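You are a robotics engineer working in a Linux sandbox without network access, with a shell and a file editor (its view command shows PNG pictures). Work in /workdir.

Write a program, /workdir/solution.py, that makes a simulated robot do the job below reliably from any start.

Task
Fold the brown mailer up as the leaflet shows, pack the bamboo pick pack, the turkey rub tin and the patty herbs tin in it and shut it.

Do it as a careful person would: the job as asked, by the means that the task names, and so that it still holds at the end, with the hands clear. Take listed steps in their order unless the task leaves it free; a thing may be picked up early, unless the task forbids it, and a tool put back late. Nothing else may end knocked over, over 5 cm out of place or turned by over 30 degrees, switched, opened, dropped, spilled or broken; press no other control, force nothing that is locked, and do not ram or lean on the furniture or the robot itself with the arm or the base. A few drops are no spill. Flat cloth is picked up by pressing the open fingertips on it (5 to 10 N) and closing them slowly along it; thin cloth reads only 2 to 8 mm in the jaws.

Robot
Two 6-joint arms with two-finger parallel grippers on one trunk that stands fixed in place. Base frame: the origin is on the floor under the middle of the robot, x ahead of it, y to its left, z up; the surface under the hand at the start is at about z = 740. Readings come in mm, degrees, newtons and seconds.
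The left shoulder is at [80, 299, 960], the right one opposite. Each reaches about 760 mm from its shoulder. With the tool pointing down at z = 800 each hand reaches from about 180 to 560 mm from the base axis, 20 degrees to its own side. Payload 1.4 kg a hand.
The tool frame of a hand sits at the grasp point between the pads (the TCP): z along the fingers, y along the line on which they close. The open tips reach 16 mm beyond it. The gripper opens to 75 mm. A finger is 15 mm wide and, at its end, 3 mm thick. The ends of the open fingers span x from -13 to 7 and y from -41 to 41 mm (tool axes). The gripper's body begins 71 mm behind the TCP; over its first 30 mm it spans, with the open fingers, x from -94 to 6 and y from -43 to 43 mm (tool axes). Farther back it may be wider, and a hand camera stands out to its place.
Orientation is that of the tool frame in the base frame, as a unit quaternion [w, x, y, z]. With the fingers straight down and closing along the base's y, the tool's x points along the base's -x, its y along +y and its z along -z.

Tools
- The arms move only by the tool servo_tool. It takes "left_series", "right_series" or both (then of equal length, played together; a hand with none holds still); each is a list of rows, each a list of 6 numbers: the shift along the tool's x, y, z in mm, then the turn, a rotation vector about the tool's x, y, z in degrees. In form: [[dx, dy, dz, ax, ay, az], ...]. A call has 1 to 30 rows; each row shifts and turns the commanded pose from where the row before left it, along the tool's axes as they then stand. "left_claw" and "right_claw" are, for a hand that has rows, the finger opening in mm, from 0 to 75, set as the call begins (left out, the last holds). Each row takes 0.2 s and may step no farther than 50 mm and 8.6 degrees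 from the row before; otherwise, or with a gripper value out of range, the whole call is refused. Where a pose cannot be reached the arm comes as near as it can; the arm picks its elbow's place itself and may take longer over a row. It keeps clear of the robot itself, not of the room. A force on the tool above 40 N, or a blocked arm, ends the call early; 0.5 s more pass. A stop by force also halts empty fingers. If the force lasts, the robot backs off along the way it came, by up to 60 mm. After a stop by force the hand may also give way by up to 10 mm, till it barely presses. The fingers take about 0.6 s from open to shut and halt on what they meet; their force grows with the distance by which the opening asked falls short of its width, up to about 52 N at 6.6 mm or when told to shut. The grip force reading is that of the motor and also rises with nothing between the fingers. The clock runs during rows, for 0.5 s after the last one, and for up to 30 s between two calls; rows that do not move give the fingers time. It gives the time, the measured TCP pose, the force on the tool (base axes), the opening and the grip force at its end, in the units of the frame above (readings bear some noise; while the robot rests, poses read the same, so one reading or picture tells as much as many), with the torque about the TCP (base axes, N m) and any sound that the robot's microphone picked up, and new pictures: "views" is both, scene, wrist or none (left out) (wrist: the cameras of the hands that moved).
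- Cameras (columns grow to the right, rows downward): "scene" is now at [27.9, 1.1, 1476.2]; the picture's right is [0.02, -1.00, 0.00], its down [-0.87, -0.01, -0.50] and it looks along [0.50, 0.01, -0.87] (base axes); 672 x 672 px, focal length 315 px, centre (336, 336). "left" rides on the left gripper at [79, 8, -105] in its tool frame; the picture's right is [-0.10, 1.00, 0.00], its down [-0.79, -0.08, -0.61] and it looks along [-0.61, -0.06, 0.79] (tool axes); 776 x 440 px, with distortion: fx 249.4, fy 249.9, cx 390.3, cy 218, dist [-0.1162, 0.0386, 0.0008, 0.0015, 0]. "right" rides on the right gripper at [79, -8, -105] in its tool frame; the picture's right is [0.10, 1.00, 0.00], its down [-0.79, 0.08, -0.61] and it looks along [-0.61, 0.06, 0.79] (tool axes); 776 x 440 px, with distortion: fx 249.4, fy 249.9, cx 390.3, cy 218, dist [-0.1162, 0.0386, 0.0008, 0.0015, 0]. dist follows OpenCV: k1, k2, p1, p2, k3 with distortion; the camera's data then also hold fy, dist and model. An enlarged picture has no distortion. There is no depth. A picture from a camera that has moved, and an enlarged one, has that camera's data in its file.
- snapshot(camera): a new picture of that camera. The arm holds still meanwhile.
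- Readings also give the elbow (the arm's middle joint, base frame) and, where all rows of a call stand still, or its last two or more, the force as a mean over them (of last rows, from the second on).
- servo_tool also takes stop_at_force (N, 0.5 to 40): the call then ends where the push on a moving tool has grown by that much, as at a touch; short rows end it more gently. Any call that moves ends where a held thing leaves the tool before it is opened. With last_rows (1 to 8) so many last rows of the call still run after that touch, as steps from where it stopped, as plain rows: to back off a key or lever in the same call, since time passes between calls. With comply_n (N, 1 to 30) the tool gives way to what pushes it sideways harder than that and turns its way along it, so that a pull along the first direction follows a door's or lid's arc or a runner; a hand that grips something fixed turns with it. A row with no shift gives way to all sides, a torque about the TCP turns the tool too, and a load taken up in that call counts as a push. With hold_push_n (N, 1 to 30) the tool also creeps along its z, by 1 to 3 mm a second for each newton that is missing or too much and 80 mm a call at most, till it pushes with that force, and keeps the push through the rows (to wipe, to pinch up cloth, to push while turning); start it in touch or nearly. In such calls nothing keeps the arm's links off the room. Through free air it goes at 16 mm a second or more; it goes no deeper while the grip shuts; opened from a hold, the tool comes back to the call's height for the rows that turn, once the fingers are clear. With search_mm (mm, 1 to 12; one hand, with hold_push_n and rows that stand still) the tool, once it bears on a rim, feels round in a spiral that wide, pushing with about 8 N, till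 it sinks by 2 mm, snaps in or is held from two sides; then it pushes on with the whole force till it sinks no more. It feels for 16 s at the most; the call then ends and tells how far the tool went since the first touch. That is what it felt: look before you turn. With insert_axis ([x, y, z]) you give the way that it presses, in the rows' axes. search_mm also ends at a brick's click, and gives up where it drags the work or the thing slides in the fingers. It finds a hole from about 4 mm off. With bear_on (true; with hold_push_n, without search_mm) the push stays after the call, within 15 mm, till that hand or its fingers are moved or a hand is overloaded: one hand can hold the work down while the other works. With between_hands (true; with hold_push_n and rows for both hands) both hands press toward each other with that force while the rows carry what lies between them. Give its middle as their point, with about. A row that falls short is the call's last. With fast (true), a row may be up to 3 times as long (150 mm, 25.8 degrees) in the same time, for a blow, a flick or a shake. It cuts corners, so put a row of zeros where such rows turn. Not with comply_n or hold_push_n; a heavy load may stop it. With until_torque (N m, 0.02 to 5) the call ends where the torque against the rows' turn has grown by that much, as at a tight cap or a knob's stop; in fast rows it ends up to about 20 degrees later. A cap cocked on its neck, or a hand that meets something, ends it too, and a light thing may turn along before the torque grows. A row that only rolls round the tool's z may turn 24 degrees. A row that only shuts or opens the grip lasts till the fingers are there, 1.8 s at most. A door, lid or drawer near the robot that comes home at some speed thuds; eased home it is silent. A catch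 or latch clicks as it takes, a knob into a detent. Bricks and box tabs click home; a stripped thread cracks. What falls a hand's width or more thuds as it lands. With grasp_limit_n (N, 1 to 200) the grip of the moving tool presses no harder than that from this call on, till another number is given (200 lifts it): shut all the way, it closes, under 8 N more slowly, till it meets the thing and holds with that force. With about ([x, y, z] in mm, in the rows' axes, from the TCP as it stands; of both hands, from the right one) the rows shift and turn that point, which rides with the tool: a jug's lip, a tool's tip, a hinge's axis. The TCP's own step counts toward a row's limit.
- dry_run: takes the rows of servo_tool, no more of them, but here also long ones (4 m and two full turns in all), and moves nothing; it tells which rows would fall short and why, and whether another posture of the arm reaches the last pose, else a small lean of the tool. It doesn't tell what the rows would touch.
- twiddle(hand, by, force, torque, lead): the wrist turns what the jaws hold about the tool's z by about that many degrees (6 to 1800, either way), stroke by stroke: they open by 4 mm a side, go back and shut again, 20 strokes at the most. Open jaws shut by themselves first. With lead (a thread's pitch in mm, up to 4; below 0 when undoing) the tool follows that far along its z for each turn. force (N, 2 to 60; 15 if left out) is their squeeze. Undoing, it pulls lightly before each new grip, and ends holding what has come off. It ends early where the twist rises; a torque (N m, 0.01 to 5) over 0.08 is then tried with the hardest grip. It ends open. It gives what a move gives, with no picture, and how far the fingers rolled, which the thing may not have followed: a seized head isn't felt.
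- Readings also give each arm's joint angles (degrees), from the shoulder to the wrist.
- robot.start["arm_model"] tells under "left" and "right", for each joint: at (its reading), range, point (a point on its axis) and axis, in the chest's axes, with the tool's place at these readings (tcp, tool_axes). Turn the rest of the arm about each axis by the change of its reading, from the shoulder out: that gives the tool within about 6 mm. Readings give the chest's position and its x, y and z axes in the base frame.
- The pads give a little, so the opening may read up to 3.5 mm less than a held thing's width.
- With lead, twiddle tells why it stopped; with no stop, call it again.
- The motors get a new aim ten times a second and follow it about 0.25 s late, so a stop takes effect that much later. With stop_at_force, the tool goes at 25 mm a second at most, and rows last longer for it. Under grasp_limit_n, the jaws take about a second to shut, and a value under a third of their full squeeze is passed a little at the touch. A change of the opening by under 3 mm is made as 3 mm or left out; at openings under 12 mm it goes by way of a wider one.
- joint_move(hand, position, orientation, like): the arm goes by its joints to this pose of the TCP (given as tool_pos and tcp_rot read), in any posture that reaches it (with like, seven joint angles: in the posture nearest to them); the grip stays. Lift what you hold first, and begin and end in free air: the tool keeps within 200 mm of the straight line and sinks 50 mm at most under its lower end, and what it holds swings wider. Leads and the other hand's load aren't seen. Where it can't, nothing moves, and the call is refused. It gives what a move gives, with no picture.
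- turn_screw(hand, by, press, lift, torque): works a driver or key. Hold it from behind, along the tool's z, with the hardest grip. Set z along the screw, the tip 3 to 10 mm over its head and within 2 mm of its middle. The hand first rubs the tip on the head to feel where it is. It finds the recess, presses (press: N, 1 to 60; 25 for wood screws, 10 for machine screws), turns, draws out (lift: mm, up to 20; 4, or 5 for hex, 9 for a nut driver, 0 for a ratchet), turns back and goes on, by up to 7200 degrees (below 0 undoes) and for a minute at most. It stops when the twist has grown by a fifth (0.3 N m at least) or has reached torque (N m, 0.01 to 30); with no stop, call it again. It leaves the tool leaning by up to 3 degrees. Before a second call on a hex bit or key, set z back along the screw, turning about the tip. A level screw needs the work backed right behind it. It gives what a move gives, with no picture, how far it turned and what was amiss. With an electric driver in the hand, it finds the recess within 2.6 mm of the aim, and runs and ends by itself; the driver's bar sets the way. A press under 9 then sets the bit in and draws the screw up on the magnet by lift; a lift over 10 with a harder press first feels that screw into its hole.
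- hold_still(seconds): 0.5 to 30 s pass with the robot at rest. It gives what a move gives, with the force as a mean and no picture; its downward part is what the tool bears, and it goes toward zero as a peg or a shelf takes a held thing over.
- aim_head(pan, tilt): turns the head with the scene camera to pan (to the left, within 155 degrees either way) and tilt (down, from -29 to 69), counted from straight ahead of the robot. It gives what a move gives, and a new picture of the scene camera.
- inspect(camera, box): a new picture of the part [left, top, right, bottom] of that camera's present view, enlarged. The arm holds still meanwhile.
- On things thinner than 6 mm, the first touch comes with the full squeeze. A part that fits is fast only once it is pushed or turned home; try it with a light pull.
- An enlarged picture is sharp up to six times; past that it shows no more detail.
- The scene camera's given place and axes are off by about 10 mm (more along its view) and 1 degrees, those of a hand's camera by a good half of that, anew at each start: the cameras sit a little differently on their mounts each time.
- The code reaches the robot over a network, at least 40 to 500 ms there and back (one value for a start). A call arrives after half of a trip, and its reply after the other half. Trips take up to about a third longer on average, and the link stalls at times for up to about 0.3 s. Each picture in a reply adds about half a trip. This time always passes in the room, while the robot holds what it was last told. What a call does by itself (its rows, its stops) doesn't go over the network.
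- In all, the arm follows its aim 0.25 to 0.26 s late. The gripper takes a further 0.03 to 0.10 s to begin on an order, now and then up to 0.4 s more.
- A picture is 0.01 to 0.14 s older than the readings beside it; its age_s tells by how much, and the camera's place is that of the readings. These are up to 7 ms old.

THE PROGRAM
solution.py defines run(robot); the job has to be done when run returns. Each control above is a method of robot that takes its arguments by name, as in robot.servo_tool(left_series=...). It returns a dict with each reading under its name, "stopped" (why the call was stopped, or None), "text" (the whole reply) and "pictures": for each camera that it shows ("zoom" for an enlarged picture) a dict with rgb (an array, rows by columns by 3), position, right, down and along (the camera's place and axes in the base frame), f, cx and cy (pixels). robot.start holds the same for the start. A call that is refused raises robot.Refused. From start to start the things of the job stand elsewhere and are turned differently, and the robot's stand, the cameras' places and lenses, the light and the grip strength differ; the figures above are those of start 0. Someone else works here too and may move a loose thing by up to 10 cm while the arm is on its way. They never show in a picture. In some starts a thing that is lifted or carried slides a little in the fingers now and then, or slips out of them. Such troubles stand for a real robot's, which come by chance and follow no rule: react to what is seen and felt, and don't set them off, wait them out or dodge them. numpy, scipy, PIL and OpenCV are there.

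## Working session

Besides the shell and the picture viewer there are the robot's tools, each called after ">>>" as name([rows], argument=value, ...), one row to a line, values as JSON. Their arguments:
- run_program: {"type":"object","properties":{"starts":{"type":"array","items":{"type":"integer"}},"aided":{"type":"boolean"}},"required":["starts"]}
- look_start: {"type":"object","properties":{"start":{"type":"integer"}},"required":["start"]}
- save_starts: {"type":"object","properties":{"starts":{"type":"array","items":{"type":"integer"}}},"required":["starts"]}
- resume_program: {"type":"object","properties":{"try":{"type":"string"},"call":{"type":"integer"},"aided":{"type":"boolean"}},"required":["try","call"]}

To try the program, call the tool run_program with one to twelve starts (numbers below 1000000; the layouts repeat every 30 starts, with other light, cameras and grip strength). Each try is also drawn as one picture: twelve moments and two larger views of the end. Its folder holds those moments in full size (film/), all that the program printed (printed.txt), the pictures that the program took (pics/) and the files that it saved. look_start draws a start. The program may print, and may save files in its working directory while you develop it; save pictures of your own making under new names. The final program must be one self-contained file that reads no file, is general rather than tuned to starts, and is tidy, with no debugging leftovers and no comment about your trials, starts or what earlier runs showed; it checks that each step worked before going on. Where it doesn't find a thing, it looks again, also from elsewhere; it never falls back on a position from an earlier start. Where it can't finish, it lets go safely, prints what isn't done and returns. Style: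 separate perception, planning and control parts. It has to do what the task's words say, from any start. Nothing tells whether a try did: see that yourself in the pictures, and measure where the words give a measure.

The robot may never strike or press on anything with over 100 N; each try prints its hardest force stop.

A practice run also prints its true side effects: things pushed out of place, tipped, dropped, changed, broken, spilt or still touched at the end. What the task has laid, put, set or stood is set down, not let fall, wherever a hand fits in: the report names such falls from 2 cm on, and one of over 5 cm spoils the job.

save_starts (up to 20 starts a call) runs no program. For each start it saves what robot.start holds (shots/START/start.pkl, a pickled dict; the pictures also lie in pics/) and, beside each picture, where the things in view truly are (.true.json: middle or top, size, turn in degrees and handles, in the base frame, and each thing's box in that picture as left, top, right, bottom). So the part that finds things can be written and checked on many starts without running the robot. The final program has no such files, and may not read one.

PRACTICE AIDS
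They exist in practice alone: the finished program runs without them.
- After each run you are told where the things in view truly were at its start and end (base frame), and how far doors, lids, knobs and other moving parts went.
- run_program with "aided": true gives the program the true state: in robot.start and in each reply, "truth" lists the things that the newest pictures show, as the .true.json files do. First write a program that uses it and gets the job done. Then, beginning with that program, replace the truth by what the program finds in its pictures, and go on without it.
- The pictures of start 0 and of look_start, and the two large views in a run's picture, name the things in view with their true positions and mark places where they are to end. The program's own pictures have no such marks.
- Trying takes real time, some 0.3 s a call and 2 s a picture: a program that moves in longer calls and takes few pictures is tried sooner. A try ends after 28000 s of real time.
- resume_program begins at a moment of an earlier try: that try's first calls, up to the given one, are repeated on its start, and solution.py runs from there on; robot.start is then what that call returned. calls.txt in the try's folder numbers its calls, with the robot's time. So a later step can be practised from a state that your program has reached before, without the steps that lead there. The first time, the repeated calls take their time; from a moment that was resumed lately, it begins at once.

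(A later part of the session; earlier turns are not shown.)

View /tmp/a.png

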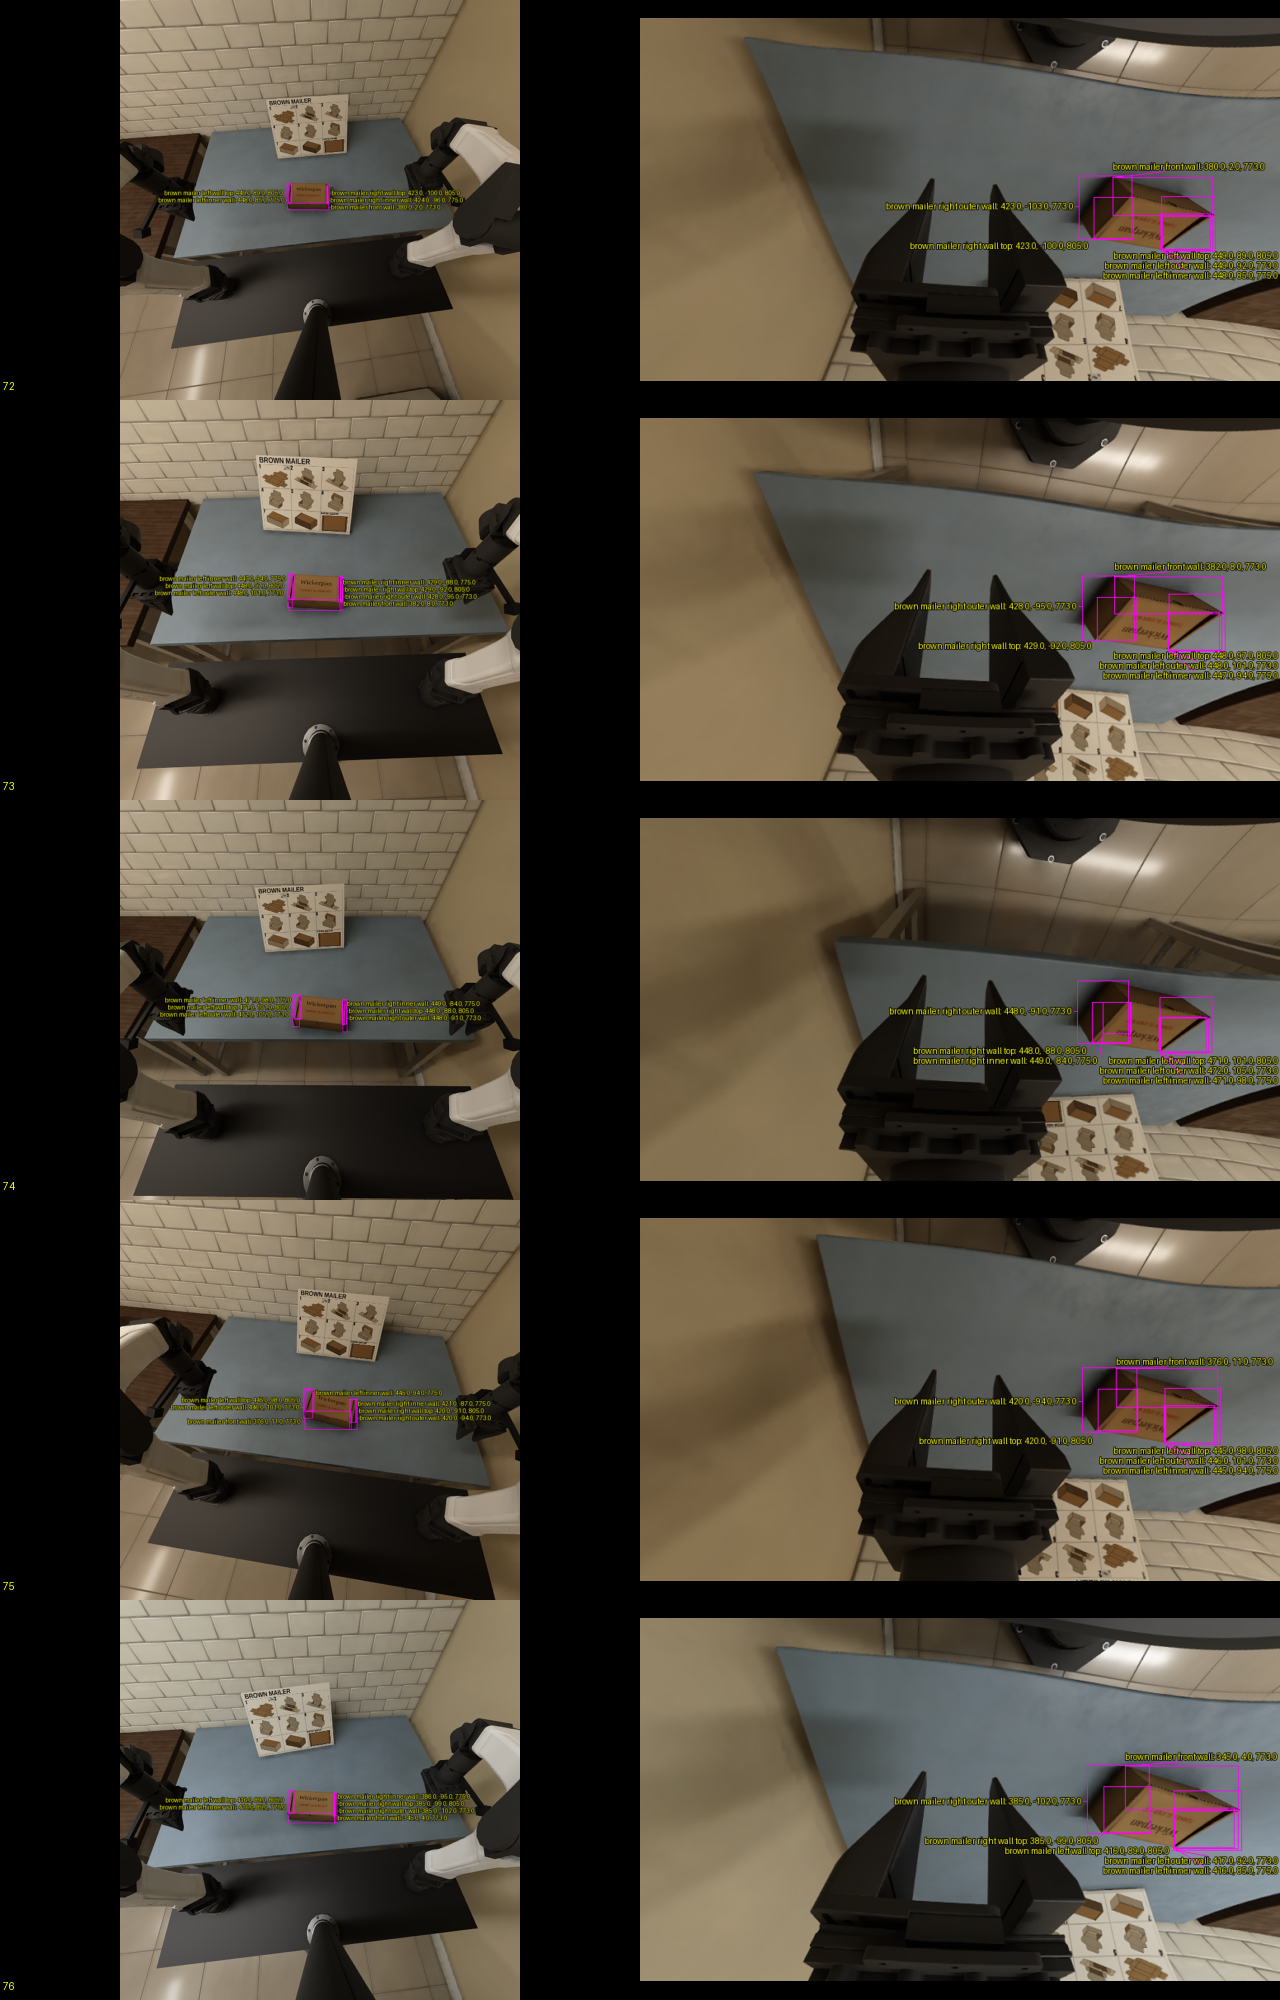

